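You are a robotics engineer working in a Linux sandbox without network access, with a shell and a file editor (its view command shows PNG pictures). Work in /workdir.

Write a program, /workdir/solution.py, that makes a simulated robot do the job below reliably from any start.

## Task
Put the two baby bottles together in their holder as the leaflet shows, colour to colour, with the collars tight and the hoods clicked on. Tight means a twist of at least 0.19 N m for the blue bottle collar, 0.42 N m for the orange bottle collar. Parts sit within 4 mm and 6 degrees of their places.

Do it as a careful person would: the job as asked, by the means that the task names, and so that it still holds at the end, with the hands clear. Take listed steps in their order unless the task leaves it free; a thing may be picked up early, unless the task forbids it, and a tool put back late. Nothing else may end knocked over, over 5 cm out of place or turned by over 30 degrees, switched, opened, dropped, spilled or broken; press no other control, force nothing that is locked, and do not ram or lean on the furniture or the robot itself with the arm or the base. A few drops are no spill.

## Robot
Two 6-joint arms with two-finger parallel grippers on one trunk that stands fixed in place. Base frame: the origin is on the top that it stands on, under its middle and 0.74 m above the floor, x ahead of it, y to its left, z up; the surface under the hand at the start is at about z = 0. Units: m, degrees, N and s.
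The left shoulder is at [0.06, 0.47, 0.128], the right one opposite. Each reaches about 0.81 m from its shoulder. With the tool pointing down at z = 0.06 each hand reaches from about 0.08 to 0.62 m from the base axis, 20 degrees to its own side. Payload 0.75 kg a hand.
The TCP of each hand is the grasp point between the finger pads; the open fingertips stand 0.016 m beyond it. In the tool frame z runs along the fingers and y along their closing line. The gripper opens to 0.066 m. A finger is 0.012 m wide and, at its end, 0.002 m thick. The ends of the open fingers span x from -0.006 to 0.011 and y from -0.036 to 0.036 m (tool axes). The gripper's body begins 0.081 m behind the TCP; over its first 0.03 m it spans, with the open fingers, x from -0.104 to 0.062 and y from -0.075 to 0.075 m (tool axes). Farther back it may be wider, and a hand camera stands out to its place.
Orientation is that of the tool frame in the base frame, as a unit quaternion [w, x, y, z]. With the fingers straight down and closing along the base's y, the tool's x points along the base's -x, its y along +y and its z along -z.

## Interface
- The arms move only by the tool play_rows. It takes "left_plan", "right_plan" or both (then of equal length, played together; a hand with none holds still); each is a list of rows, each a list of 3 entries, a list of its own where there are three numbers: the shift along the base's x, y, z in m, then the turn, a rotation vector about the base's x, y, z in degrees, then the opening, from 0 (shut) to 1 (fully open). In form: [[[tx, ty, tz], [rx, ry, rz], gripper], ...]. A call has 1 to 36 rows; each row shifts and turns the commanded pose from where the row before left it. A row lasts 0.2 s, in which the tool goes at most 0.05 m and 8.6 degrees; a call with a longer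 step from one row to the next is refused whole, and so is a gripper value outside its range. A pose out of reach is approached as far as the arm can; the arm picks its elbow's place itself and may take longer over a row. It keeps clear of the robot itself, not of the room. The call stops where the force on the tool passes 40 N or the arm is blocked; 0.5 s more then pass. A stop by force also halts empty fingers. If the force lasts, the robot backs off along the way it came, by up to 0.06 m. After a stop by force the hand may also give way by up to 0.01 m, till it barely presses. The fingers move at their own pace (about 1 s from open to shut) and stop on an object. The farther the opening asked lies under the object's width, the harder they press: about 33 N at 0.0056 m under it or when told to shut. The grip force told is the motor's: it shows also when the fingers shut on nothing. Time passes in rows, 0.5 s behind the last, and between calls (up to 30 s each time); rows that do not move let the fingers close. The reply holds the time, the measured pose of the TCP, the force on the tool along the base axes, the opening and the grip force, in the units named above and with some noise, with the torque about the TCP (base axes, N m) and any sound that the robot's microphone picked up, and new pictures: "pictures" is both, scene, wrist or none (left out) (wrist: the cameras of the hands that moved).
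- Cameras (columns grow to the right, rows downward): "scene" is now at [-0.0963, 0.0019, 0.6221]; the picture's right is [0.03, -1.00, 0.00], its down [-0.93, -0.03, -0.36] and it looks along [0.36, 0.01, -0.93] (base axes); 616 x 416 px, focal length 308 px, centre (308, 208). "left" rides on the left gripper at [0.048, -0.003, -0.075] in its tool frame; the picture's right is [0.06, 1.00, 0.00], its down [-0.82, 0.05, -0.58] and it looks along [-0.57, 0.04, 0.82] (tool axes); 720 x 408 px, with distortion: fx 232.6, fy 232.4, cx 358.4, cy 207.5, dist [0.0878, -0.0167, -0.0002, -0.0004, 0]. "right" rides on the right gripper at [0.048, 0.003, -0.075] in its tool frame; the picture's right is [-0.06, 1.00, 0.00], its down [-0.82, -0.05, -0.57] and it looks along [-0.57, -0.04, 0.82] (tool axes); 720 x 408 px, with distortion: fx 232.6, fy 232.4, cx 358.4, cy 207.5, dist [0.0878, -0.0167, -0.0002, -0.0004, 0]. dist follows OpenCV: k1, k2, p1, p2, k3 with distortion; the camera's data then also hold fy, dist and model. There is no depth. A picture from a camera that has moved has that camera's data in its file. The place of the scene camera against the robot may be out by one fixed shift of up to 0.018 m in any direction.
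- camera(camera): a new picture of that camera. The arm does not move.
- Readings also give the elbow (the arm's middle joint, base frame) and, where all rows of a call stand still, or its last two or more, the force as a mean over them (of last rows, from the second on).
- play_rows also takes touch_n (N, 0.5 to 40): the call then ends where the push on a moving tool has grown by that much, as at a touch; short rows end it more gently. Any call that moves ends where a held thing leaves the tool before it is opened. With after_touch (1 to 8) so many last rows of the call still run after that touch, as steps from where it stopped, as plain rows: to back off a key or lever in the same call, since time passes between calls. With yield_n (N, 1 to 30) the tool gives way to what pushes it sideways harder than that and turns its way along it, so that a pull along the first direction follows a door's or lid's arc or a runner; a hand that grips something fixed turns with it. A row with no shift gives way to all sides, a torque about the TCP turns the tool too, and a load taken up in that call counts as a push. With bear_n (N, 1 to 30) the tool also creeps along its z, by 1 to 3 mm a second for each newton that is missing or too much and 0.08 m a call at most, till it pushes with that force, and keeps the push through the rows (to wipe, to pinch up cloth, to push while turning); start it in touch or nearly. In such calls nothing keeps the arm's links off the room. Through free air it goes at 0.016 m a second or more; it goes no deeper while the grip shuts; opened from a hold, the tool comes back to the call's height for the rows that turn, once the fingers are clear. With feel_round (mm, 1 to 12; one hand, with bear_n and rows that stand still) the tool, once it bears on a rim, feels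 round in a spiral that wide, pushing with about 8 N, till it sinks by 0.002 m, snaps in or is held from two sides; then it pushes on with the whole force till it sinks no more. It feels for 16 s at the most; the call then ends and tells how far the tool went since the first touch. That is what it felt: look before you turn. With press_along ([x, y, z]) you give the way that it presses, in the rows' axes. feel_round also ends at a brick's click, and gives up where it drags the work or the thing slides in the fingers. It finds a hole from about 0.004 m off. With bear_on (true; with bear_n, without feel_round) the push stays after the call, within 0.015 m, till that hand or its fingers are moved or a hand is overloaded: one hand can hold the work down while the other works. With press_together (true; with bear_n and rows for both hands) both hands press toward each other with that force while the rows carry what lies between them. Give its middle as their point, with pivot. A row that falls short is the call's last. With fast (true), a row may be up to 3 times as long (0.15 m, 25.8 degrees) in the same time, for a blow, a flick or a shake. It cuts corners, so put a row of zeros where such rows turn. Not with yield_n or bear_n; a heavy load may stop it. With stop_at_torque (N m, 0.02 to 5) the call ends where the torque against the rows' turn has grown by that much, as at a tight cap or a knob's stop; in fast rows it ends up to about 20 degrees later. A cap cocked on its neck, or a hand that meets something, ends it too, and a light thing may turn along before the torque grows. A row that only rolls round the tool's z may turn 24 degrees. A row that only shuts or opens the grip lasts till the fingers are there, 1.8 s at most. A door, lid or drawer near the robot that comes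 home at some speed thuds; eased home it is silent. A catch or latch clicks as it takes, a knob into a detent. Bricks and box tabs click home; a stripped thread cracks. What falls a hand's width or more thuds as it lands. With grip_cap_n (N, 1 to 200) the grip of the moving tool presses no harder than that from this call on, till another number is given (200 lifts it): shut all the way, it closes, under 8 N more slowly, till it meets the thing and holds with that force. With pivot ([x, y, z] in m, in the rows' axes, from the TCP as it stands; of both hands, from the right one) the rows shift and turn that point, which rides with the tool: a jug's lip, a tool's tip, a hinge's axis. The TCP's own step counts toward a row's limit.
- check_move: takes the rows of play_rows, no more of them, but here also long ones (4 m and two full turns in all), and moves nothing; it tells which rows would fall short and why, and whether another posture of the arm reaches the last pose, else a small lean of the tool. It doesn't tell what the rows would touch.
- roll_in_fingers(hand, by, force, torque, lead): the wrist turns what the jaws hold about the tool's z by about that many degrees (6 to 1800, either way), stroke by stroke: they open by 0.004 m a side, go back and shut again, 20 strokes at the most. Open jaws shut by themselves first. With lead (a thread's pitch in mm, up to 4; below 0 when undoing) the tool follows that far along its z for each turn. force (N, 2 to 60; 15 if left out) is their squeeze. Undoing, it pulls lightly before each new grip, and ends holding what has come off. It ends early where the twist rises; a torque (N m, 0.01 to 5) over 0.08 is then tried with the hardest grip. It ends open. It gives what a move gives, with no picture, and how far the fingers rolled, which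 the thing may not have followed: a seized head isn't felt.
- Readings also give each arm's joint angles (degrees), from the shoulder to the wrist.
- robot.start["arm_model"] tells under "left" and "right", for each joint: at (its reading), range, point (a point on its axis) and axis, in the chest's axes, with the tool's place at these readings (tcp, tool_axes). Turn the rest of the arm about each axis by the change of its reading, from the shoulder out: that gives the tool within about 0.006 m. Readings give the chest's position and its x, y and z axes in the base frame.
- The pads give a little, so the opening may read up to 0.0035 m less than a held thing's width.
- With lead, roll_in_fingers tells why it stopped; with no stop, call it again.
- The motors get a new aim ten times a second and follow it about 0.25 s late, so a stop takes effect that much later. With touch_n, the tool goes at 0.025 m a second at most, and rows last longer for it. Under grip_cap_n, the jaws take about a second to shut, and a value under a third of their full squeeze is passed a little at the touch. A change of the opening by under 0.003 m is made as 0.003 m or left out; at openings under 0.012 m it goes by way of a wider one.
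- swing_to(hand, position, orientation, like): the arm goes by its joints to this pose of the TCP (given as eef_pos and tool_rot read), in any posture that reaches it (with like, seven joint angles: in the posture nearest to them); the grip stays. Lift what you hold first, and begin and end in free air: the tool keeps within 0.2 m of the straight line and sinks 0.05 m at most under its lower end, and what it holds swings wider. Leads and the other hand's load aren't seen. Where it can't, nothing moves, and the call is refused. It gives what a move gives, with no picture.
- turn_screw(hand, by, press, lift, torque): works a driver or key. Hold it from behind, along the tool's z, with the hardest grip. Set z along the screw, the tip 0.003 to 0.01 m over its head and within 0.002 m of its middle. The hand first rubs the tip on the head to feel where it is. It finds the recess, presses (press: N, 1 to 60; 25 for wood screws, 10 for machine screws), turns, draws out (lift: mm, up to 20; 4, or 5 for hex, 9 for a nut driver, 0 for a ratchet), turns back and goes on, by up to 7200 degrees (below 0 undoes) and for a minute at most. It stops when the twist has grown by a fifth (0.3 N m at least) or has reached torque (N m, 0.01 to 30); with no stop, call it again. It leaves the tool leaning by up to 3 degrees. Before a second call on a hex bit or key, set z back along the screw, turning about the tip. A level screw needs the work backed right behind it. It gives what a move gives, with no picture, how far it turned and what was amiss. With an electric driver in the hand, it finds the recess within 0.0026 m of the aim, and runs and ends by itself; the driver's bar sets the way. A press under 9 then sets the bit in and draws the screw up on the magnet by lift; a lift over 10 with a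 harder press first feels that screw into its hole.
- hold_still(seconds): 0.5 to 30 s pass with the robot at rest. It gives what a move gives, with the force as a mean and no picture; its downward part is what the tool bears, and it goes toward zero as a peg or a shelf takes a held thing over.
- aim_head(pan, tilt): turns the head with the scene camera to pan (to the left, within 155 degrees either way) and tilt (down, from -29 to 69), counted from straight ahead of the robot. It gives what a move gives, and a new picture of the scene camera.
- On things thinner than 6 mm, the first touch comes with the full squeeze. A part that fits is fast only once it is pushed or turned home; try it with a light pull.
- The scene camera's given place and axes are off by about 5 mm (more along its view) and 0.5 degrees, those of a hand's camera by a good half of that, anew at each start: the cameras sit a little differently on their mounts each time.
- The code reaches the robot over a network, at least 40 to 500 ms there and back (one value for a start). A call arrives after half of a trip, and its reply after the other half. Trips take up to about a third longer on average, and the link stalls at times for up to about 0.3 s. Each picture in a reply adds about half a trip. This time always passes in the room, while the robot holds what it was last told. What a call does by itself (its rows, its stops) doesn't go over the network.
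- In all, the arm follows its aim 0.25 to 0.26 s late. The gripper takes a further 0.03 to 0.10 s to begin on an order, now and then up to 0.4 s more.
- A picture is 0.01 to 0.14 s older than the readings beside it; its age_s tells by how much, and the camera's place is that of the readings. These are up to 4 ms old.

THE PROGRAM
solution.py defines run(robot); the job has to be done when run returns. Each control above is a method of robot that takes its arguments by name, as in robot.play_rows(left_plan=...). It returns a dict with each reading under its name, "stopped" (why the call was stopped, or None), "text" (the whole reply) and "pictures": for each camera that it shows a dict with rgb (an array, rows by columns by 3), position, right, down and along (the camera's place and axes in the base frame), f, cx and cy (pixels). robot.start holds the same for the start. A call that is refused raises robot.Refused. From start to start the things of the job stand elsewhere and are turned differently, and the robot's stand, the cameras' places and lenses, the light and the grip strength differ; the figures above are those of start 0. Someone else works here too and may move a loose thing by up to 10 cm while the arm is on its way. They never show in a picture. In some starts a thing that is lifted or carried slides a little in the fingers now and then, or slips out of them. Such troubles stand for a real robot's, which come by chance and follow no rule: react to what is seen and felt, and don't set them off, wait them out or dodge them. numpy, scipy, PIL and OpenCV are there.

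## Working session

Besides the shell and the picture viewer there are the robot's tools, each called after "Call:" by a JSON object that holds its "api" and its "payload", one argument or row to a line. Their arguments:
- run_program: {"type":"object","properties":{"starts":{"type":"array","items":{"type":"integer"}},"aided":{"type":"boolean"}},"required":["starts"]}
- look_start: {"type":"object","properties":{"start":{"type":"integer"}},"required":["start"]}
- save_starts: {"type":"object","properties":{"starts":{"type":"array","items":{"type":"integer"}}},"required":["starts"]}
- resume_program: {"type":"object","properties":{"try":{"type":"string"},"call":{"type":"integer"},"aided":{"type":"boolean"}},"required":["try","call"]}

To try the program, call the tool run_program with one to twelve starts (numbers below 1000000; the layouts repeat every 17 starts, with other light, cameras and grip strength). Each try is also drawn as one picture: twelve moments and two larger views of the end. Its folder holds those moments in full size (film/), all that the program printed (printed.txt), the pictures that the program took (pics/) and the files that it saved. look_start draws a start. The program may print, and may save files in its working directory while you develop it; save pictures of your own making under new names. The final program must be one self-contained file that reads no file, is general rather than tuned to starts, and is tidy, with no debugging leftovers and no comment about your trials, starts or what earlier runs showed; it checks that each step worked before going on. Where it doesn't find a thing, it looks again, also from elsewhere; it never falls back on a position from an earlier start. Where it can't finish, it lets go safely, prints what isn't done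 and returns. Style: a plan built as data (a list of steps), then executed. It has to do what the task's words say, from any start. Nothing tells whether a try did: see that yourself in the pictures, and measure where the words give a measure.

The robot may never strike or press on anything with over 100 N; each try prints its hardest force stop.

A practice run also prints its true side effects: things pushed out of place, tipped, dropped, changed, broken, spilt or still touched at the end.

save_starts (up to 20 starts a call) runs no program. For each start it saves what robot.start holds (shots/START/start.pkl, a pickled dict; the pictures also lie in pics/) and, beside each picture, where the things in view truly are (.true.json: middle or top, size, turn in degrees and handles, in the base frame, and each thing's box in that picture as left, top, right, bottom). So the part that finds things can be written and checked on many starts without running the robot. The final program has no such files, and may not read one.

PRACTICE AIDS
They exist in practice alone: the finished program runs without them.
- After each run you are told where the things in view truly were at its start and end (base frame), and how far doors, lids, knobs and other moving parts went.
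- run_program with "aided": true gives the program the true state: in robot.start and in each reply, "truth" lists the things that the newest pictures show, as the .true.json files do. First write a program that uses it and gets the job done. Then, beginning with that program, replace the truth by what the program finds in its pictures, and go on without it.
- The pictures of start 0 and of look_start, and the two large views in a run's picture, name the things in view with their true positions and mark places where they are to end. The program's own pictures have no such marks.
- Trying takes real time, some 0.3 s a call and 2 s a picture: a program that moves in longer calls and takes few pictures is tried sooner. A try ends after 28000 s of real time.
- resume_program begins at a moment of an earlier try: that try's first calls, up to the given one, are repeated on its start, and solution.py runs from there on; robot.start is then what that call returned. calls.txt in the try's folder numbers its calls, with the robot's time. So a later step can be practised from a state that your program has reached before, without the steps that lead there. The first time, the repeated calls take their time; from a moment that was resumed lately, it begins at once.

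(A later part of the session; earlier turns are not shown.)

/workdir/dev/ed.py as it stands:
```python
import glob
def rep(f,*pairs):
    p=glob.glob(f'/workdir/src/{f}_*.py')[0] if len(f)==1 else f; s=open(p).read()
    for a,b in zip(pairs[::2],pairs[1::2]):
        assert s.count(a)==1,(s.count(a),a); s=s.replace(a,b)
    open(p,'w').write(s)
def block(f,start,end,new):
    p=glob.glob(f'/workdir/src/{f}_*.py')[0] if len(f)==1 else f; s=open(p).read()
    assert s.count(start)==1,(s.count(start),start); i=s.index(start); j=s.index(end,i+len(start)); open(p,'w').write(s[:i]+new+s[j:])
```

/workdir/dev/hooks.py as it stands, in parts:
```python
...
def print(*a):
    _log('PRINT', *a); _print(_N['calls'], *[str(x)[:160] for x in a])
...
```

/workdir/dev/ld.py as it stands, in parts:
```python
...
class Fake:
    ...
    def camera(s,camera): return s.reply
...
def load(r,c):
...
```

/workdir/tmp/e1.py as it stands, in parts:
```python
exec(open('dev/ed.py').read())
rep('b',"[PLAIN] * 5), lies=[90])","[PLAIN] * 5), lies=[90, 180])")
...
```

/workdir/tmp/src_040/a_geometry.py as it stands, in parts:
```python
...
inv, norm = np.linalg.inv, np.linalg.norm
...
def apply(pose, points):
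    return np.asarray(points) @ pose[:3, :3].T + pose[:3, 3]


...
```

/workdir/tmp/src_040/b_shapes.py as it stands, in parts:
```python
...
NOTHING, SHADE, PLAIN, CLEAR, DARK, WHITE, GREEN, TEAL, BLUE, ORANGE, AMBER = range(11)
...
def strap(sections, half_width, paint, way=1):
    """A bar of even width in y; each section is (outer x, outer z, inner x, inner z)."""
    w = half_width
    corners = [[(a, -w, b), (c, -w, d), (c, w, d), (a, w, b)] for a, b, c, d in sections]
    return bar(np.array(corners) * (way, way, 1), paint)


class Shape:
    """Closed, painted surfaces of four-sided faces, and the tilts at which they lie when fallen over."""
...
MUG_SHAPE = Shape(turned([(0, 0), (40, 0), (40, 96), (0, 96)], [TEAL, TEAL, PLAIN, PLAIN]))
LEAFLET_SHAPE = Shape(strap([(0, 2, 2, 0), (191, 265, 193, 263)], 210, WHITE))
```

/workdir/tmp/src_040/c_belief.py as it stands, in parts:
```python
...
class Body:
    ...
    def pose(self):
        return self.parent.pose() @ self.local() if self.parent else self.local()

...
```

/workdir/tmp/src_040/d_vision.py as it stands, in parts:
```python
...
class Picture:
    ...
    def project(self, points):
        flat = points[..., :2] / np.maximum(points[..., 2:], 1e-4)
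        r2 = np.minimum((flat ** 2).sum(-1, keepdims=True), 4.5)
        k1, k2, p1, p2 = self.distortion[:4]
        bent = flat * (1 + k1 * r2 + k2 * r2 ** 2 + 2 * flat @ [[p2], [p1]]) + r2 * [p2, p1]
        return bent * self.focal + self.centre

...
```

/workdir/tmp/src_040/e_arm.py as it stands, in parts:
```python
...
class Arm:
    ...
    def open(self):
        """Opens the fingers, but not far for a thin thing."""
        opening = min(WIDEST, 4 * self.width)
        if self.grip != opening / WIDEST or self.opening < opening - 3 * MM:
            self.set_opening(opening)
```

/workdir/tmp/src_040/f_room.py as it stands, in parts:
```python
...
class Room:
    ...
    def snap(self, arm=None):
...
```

```bash
cd /workdir && export OMP_NUM_THREADS=1 OPENBLAS_NUM_THREADS=1 && rm -f tmp/m.png && cat > tmp/e18.py <<'EOF'
exec(open('dev/ld.py').read())
ims=[]
for r,c in (('044_start340',386),('044_start367',None),('044_start348',None)):
    if c is None: c=[c for c in sorted(int(os.path.basename(f)[:-4]) for f in glob.glob(f'runs/{r}/st/[0-9]*.pkl')) if c>50 and pickle.load(open(f'runs/{r}/st/{c}.pkl','rb'))['cam']=='scene'][0]
    job,arm=load(r,c); pic=job.room.snap(); L=job.room.leaflet
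    im=cv2.resize(job.robot.reply['pictures']['scene']['rgb'][:,:,::-1],None,fx=2,fy=2,interpolation=cv2.INTER_CUBIC)
    for run,col in ((0.191,(255,0,255)),(0.134,(0,200,0))):
        p=pic.project(apply(inv(pic.camera.pose())@L.pose(),np.array([[0,.21,.002],[run,.21,.265],[run,-.21,.265],[0,-.21,.002]])))*2+0.5
        for q in p: cv2.circle(im,tuple(int(v) for v in q),3,col,-1)
    x=int(np.clip(p[:,0].mean()-260,0,700)); ims.append(im[:400,x:x+520])
cv2.imwrite('tmp/m.png',np.hstack(ims))
EOF
python3 tmp/e18.py
```

```text
(no output)
```

View /workdir/tmp/m.png

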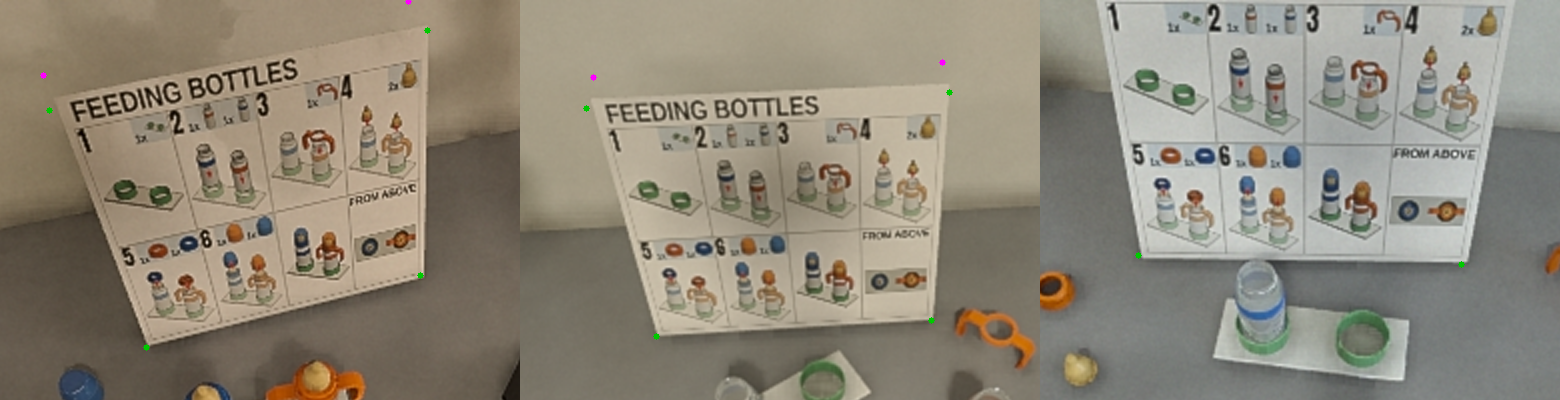

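```bash
cd /workdir && export OMP_NUM_THREADS=1 OPENBLAS_NUM_THREADS=1 && python3 - <<'EOF'
exec(open('dev/ed.py').read())
rep('b','strap([(0, 2, 2, 0), (191, 265, 193, 263)], 210, WHITE)','strap([(0, 2, 193, 0), (150, 265, 153, 263)], 210, WHITE)')
EOF
cat dev/feas.py
```

```text
# feasibility of choose / turner / steadier / stance on all layouts
exec(open('/workdir/dev/ld.py').read())
import json,time
Room.log=lambda s,*a: None
def layout(n):
    rb=Fake(); rb.start=pickle.load(open(f'/workdir/shots/{n}/start.pkl','rb')); job=Job(rb)
    T={}
    for f in glob.glob(f'/workdir/shots/{n}/pics/000_*.true.json'):
        for t in json.load(open(f))['things']: T[(t['name'],tuple(t['centre']))]=t
    teats=sorted([t for t in T.values() if 'teat' in t['name']],key=lambda t:-t['centre'][1])
    for t in T.values():
        k=key(t['name']); k={'ring':'handle ring'}.get(k,k)
        if k=='teat': k=['blue teat','orange teat'][teats.index(t)]
        b=job.room.leaflet if k=='leaflet' else job.things[k]; P=true_pose(t)
        if k=='holder' and P[1,0]<0: P=P@frame(rotation=turn(np.pi*Z))
        b.attach(None,P,np.zeros(6))
    for a in job.arms:
        a.read=a.reach(frame(a.shoulder + [0.24, -0.04 * a.side, 0.14], pointing(-10 * DEG * a.side))); a.load=a.weight(a.read); a.aim=a.read
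    job.room.park=lambda a:None
    return job
if __name__=='__main__':
  for n in map(int,sys.argv[1:]):
    job=layout(n); print('== layout',n,'holder',job.things['holder'].place()[:2]/MM,round(heading(job.things['holder'].pose()[:,0])/DEG),'missing',[k for k,t in job.things.items() if not t.known])
    for step in PLAN:
        t0=time.time(); thing=job.things.get(step.name); o=''
        try:
            if step.action=='fit':
                part=PARTS[step.name]; seat=Goal(job.things[part.on], part.seat + part.rest * Z, 0, part.entry - part.rest, part.clear - part.rest)
                if thing.known:
                    r=next(job.offers(thing,seat),None)
                    o='NONE' if r is None else f'{r[0]:.1f} {r[1].hand} pitch {180-tilt(r[2])/DEG:.0f}'+('' if r[3] is seat else f' RELAY {r[3].place}')
                    if r and r[0]<1.5: o=''
                thing.attach(seat.target,frame(part.seat),np.zeros(6))
            elif step.action=='screw':
                a,p,f,an=job.turner(thing); o=f'{a.hand} pitch {p/DEG:.0f} angle {an/DEG:.0f}'
            elif step.action=='tighten':
                h,g,b,p,f,an=job.steadier(thing); o=f'helper {h.hand} pitch {180-tilt(g)/DEG:.0f} lean {p/DEG:.0f} angle {an/DEG:.0f}'
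            elif step.action=='click':
                a,P=job.stance(apply(thing.pose(),0.044*Z),FINGERTIP,job.column(thing)); o=f'{a.hand} pitch {180-tilt(P)/DEG:.0f}'
            elif step.action=='review':
                for k in ('blue hood', 'orange hood', 'handle ring','blue bottle','holder'):
                    th=job.things[k]; a,P=job.stance(apply(th.pose(), th.shape.coloured.mean(0)), IN_VIEW + 0.04 * Z * (len(job.room.stack(th)) > 1)); o+=f' {a.hand[0]}{180-tilt(P)/DEG:.0f}'
        except Trouble as e: o+=f' TROUBLE {e}'
        if o: print('  ',step.action,step.name,o,f'({time.time()-t0:.1f}s)')
```

```bash
cd /workdir && export OMP_NUM_THREADS=1 OPENBLAS_NUM_THREADS=1 && grep -n "^LEAFLET_SHAPE" src/b_shapes.py && python3 - <<'EOF'
exec(open('dev/ed.py').read())
rep('dev/feas.py',"        except Trouble as e: o+=f' TROUBLE {e}'\n        if o: print('  ',step.action,step.name,o,f'({time.time()-t0:.1f}s)')","        except (Trouble,TypeError) as e: o+=f' TROUBLE {e}'\n        if o: print(n,step.action,step.name,o,flush=True)","Room.log=lambda s,*a: None\n","Room.log=lambda s,*a: None\nif os.environ.get('OLD'): LEAFLET_SHAPE=Shape(strap([(0, 2, 2, 0), (191, 265, 193, 263)], 210, WHITE))\n")
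EOF
(OLD=1 timeout 570 python3 dev/feas.py $(seq 0 16) > tmp/x1.txt 2>&1 & timeout 570 python3 dev/feas.py $(seq 0 16) > tmp/x2.txt 2>&1; wait); tail -n1 tmp/x1.txt tmp/x2.txt; diff tmp/x1.txt tmp/x2.txt | grep '^[<>]' | cut -c1-110; grep -E "TROUBLE|NONE" tmp/x2.txt
```

```text
95:LEAFLET_SHAPE = Shape(strap([(0, 2, 193, 0), (150, 265, 153, 263)], 210, WHITE))
==> tmp/x1.txt <==
16 review work  l0 r0 r0 l0 l10

==> tmp/x2.txt <==
16 review work  l0 r0 r0 l0 l10
< 13 tighten blue collar helper left pitch 65 lean 42 angle 50
> 13 tighten blue collar helper left pitch 65 lean 42 angle 55
9 tighten blue collar  TROUBLE cannot unpack non-iterable NoneType object
```

```bash
cd /workdir && export OMP_NUM_THREADS=1 OPENBLAS_NUM_THREADS=1 && cat dev/relyaw.py && ls -d runs/044* | tr '\n' ' ' && python3 dev/relyaw.py 044_start 2>&1 | cut -c1-200
```

```text
# collar yaw minus bottle yaw, counted clockwise from its landing, minus 720
import sys,glob,pickle,re
for d in sorted(glob.glob(f'/workdir/runs/{sys.argv[1]}_start*')):
    steps=[(int(l.split()[0]),l.split()[3][:3]+l.split()[4][0]+l.split()[5][0]) for l in open(d+'/log.txt') if ' STEP ' in l]
    F=sorted(int(re.findall(r'(\d+)\.pkl',f)[0]) for f in glob.glob(d+'/st/[0-9]*.pkl')); out={'blue':{},'orange':{}}
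    for c in F:
        T={t['name']:t for t in pickle.load(open(f'{d}/st/{c}.pkl','rb'))['truth'] or []}
        past=[n for k,n in steps if k<c]
        for col in out:
            a,b=T.get(col+' bottle collar'),T.get(col+' baby bottle')
            if a and b and 0.11<a['centre'][2]<0.1275 and abs(a['centre'][0]-b['centre'][0])<.003:
                t='tig'+col[0]+'c'
                ph='land' if a['centre'][2]>(.1265 if col=='blue' else .1255) else 'tight' if t in past[:-1] else 'screwed' if 'scr'+col[0]+'c' in past[:-1] and t not in past else None
                if ph: out[col].setdefault(ph,set()).add((a['yaw'],b['yaw']))
    o=d.split('_')[-1]
    for col,O in out.items():
        if 'land' in O:
            a,b=sorted(O['land'])[0]; z=a-b; m={k:sum((z-(a-b)+180)%360-180 for a,b in v)/len(v) for k,v in O.items()}
            o+=f'  {col} '+' '.join(f'{k} {v-m["land"]:.1f}' for k,v in m.items() if k!='land')
    print(o)
runs/044_start302 runs/044_start308 runs/044_start313 runs/044_start325 runs/044_start340 runs/044_start348 runs/044_start366 runs/044_start367 runs/044_start369 runs/044_start371 runs/044_start375 runs/044_start378 
```

```bash
cd /workdir && python3 dev/relyaw.py 044 2>&1 | cut -c1-200; python3 dev/relyaw.py 029 | grep start26;  python3 dev/relyaw.py 025 | grep start9; grep -E "twist|turner" runs/044_start366/log.txt | awk '$1>=380 && $1<=470' | cut -c1-150 | awk 'NR%3==1'
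```

```text
start302  blue screwed -9.0 tight 0.0  orange screwed -2.0 tight -1.0
start308  blue screwed -10.0 tight 0.0  orange screwed -2.5 tight -1.0
start313  blue screwed -2.0 tight 0.5  orange screwed -5.0 tight -1.0
start325  blue screwed -9.0 tight 1.0  orange screwed -2.5 tight -0.5
start340  blue screwed -10.5 tight -0.5  orange screwed -6.0 tight 0.0
start348  blue screwed -9.0 tight 0.0  orange screwed -1.5 tight 3.0
start366  blue screwed -4.0 tight 0.0  orange screwed -52.7 tight 11.0
start367  blue screwed -9.0 tight 0.0  orange screwed -12.5 tight -2.5
start369  blue screwed -11.0 tight 0.3  orange screwed -5.0 tight -2.5
start371  blue screwed -12.0 tight 0.0  orange screwed -5.0 tight 7.0
start375  blue screwed -11.0 tight 0.0  orange screwed -2.3 tight 1.5
start378  blue screwed -8.0 tight -0.5  orange screwed -7.0 tight 7.0
start26  blue screwed -10.0 tight -1.0  orange screwed -6.0 tight -3.0
start9  blue screwed -11.0 tight -2.0  orange screwed -6.0 tight 2.5
380   twist 3.61 0.27 j6 -0.2248 other -0.02 F [-0.53, -1.21, 30.34] [296.9, 247.5, 130.8]
383   twist 11.12 0.25 j6 -0.2382 other -0.05 F [-0.86, -0.52, 29.79] [296.9, 247.5, 130.7]
386   twist 18.51 0.35 j6 -0.3089 other 0 F [-2.5, 1.15, 27.5] [296.5, 247.4, 130.6]
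389   twist 25.78 0.31 j6 -0.2967 other -0.03 F [-1.26, 0.98, 28.19] [296.1, 247.2, 130.5]
392   twist 33.12 0.33 j6 -0.311 other 0 F [2.82, -3.31, 33.91] [296.0, 247.0, 130.4]
395   twist 40.68 0.24 j6 -0.2436 other -0.01 F [-1.61, 0.51, 29.33] [296.1, 246.9, 130.4]
398   twist 48.41 0.25 j6 -0.218 other 0.03 F [-1.79, 1.16, 29.68] [295.8, 246.9, 130.4]
401   twist 55.98 0.25 j6 -0.2739 other 0.02 F [-2.13, 1.19, 27.36] [295.3, 247.1, 130.3]
411   twist 3.61 0.29 j6 -0.2988 other 0 F [2.06, -3.32, 28.28] [295.0, 248.1, 130.5]
414   twist 10.77 0.35 j6 -0.2923 other 0.02 F [3.07, -3.44, 30.55] [294.9, 248.2, 130.2]
417   twist 17.82 0.3 j6 -0.3164 other 0.01 F [4.34, -5.19, 31.35] [294.4, 248.2, 129.7]
420   twist 24.58 0.35 j6 -0.3285 other -0.01 F [4.05, -4.81, 29.28] [294.3, 248.3, 129.4]
423   twist 31.23 0.33 j6 -0.3118 other -0.02 F [4.38, -5.03, 30.77] [294.3, 248.6, 129.4]
459   twist 9.855 0.1 j6 -0.1252 other -0.04 F [3.55, -7.38, 10.8] [262.8, 133.0, 131.2]
462   twist 24.64 0.04 j6 -0.1985 other -0.03 F [0.83, -2.57, 6.72] [262.6, 133.3, 130.8]
465   twist 39.42 0.07 j6 -0.1807 other 0 F [-4.83, 3.51, 6.56] [261.5, 134.3, 130.7]
```

```bash
cd /workdir && cat runs/044_*/log.txt runs/039_*/log.txt runs/034_*/log.txt runs/032_*/log.txt | grep -o "heard[^']*" | sed 's/[0-9.]*//g' | sort | uniq -c | sort -rn | head; grep -E "twist|steadier|confirm orange collar" runs/044_start378/log.txt | awk '$1>=250' | cut -c1-130 | tail -18
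```

```text
    168 heard: snap
      5 heard: thud
      1 heard: thud, thud
383   twist 11.92 0.76 j6 0.5333 other -0.74 F [3.54, 14.63, 10.58] [174.9, 194.6, 132.3]
384   twist 12.22 0.76 j6 0.6145 other -0.8 F [3.66, 17.33, 11.56] [174.7, 194.6, 132.3]
395 steadier 4.974 right 90 75 [10.0, -22.0, 100.0]
416   twist 4.927 0.5 j6 -0.4371 other -0.35 F [1.51, -8.3, 11.06] [185.9, 79.7, 131.4]
417   twist 7.563 0.54 j6 -0.5391 other -0.39 F [-0.06, -1.58, 7.36] [186.0, 79.7, 131.5]
418   twist 9.969 0.54 j6 -0.5643 other -0.47 F [-0.32, -1.15, 6.66] [186.2, 79.8, 131.4]
419   twist 12.38 0.53 j6 -0.5304 other -0.48 F [1.07, -7.79, 10.64] [186.5, 79.9, 131.3]
420   twist 14.84 0.54 j6 -0.5464 other -0.34 F [0.64, -3.89, 8.21] [186.6, 79.7, 131.3]
421   twist 17.25 0.56 j6 -0.5979 other -0.56 F [-0.93, 0.59, 5.63] [187.0, 79.9, 131.4]
422   twist 19.54 0.76 j6 -0.8222 other -0.51 F [-0.94, -0.6, 5.69] [186.9, 80.0, 131.3]
423   twist 19.84 0.62 j6 -0.6552 other -0.52 F [0.99, -5.19, 7.03] [187.3, 79.9, 131.3]
424   twist 21.79 0.68 j6 -0.7318 other -0.63 F [0.35, -4.69, 6.67] [187.2, 80.3, 131.2]
425   twist 23.39 0.63 j6 -0.6659 other -0.56 F [1.99, -7.24, 8.49] [187.3, 80.2, 131.1]
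426   twist 25.28 0.64 j6 -0.6352 other -0.58 F [0.37, -3.27, 6.53] [187.1, 81.0, 130.9]
427   twist 27.11 0.49 j6 -0.493 other -0.55 F [1.34, -5.46, 8.96] [187.3, 81.2, 130.7]
428   twist 29.81 0.66 j6 -0.6268 other -0.53 F [1.45, -5.95, 8.26] [187.3, 81.4, 130.6]
429   twist 31.53 0.71 j6 -0.7523 other -0.66 F [-0.07, -1.75, 5.6] [187.3, 81.4, 130.7]
436 confirm orange collar [0.077, 0.11, -0.103] 0.007922
```

```bash
cd /workdir && cat > tmp/e19.py <<'EOF'
import sys,glob,pickle,re,numpy as np
rows=[]
for d in sorted(d for g in sys.argv[2:] for d in glob.glob(f'/workdir/runs/{g}_start*')):
    L=open(d+'/log.txt').read().splitlines(); col=sys.argv[1]
    steps=[(int(l.split()[0]),l.split()[3][:3]+l.split()[4][0]+l.split()[5][0]) for l in L if ' STEP ' in l]
    F=sorted(int(re.findall(r'(\d+)\.pkl',f)[0]) for f in glob.glob(d+'/st/[0-9]*.pkl')); seq=[]; z=None
    for c in F:
        if c<150: continue
        T={t['name']:t for t in pickle.load(open(f'{d}/st/{c}.pkl','rb'))['truth'] or []}
        past=[n for k,n in steps if k<c]
        a,b=T.get(col+' bottle collar'),T.get(col+' baby bottle')
        if a and b and 0.11<a['centre'][2]<0.1285 and abs(a['centre'][0]-b['centre'][0])<.003:
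            r=a['yaw']-b['yaw']
            if z is None: z=r; z0=a['centre'][2]
            seq.append((past[-1],int((z-r+180)%360-180),a['centre'][2]))
    t=[k for k,n in steps if n=='tig'+col[0]+'c']
    if not t or not seq: continue
    e=[k for k,n in steps if k>t[-1]][:1] or [1e9]
    tw=[float(l.split()[3]) for l in L if '   twist ' in l and t[0]<int(l.split()[0])<e[0]]
    i=[j for j,s in enumerate(seq) if s[0]=='tig'+col[0]+'c'][0]
    rows.append((int(d.split('start')[1])%17,d[14:].replace('start',''),int(z0*1000),[s[1] for s in seq if s[2]>.1255][-1],seq[i][1],round(np.mean([s[1] for s in seq[-8:]]),1),round(np.convolve(tw,np.ones(3)/3).max(),2),len(tw)))
for l in range(17): print(l,' | '.join(' '.join(map(str,r[1:])) for r in rows if r[0]==l))
EOF
echo "run landz landyaw before after felt calls"; python3 tmp/e19.py orange 027 029 031 032 034 039 044
```

```text
run landz landyaw before after felt callsTraceback (most recent call last):
  File "/workdir/tmp/e19.py", line 21, in <module>
    rows.append((int(d.split('start')[1])%17,d[14:].replace('start',''),int(z0*1000),[s[1] for s in seq if s[2]>.1255][-1],seq[i][1],round(np.mean([s[1] for s in seq[-8:]]),1),round(np.convolve(tw,np.ones(3)/3).max(),2),len(tw)))
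                                                                                                                                                                                      ~~~~~~~~~~~^^^^^^^^^^^^^^^^^
    raise ValueError('v cannot be empty')
ValueError: v cannot be empty
```

```bash
cd /workdir && wc -l src/*.py && cat tmp/e19.py
```

```text
    83 src/a_geometry.py
    97 src/b_shapes.py
    60 src/c_belief.py
   301 src/d_vision.py
   285 src/e_arm.py
   322 src/f_room.py
   116 src/g_parts.py
   715 src/h_job.py
    42 src/i_plan.py
  2021 total
import sys,glob,pickle,re,numpy as np
rows=[]
for d in sorted(d for g in sys.argv[2:] for d in glob.glob(f'/workdir/runs/{g}_start*')):
    L=open(d+'/log.txt').read().splitlines(); col=sys.argv[1]
    steps=[(int(l.split()[0]),l.split()[3][:3]+l.split()[4][0]+l.split()[5][0]) for l in L if ' STEP ' in l]
    F=sorted(int(re.findall(r'(\d+)\.pkl',f)[0]) for f in glob.glob(d+'/st/[0-9]*.pkl')); seq=[]; z=None
    for c in F:
        if c<150: continue
        T={t['name']:t for t in pickle.load(open(f'{d}/st/{c}.pkl','rb'))['truth'] or []}
        past=[n for k,n in steps if k<c]
        a,b=T.get(col+' bottle collar'),T.get(col+' baby bottle')
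        if a and b and 0.11<a['centre'][2]<0.1285 and abs(a['centre'][0]-b['centre'][0])<.003:
            r=a['yaw']-b['yaw']
            if z is None: z=r; z0=a['centre'][2]
            seq.append((past[-1],int((z-r+180)%360-180),a['centre'][2]))
    t=[k for k,n in steps if n=='tig'+col[0]+'c']
    if not t or not seq: continue
    e=[k for k,n in steps if k>t[-1]][:1] or [1e9]
    tw=[float(l.split()[3]) for l in L if '   twist ' in l and t[0]<int(l.split()[0])<e[0]]
    i=[j for j,s in enumerate(seq) if s[0]=='tig'+col[0]+'c'][0]
    rows.append((int(d.split('start')[1])%17,d[14:].replace('start',''),int(z0*1000),[s[1] for s in seq if s[2]>.1255][-1],seq[i][1],round(np.mean([s[1] for s in seq[-8:]]),1),round(np.convolve(tw,np.ones(3)/3).max(),2),len(tw)))
for l in range(17): print(l,' | '.join(' '.join(map(str,r[1:])) for r in rows if r[0]==l))
```

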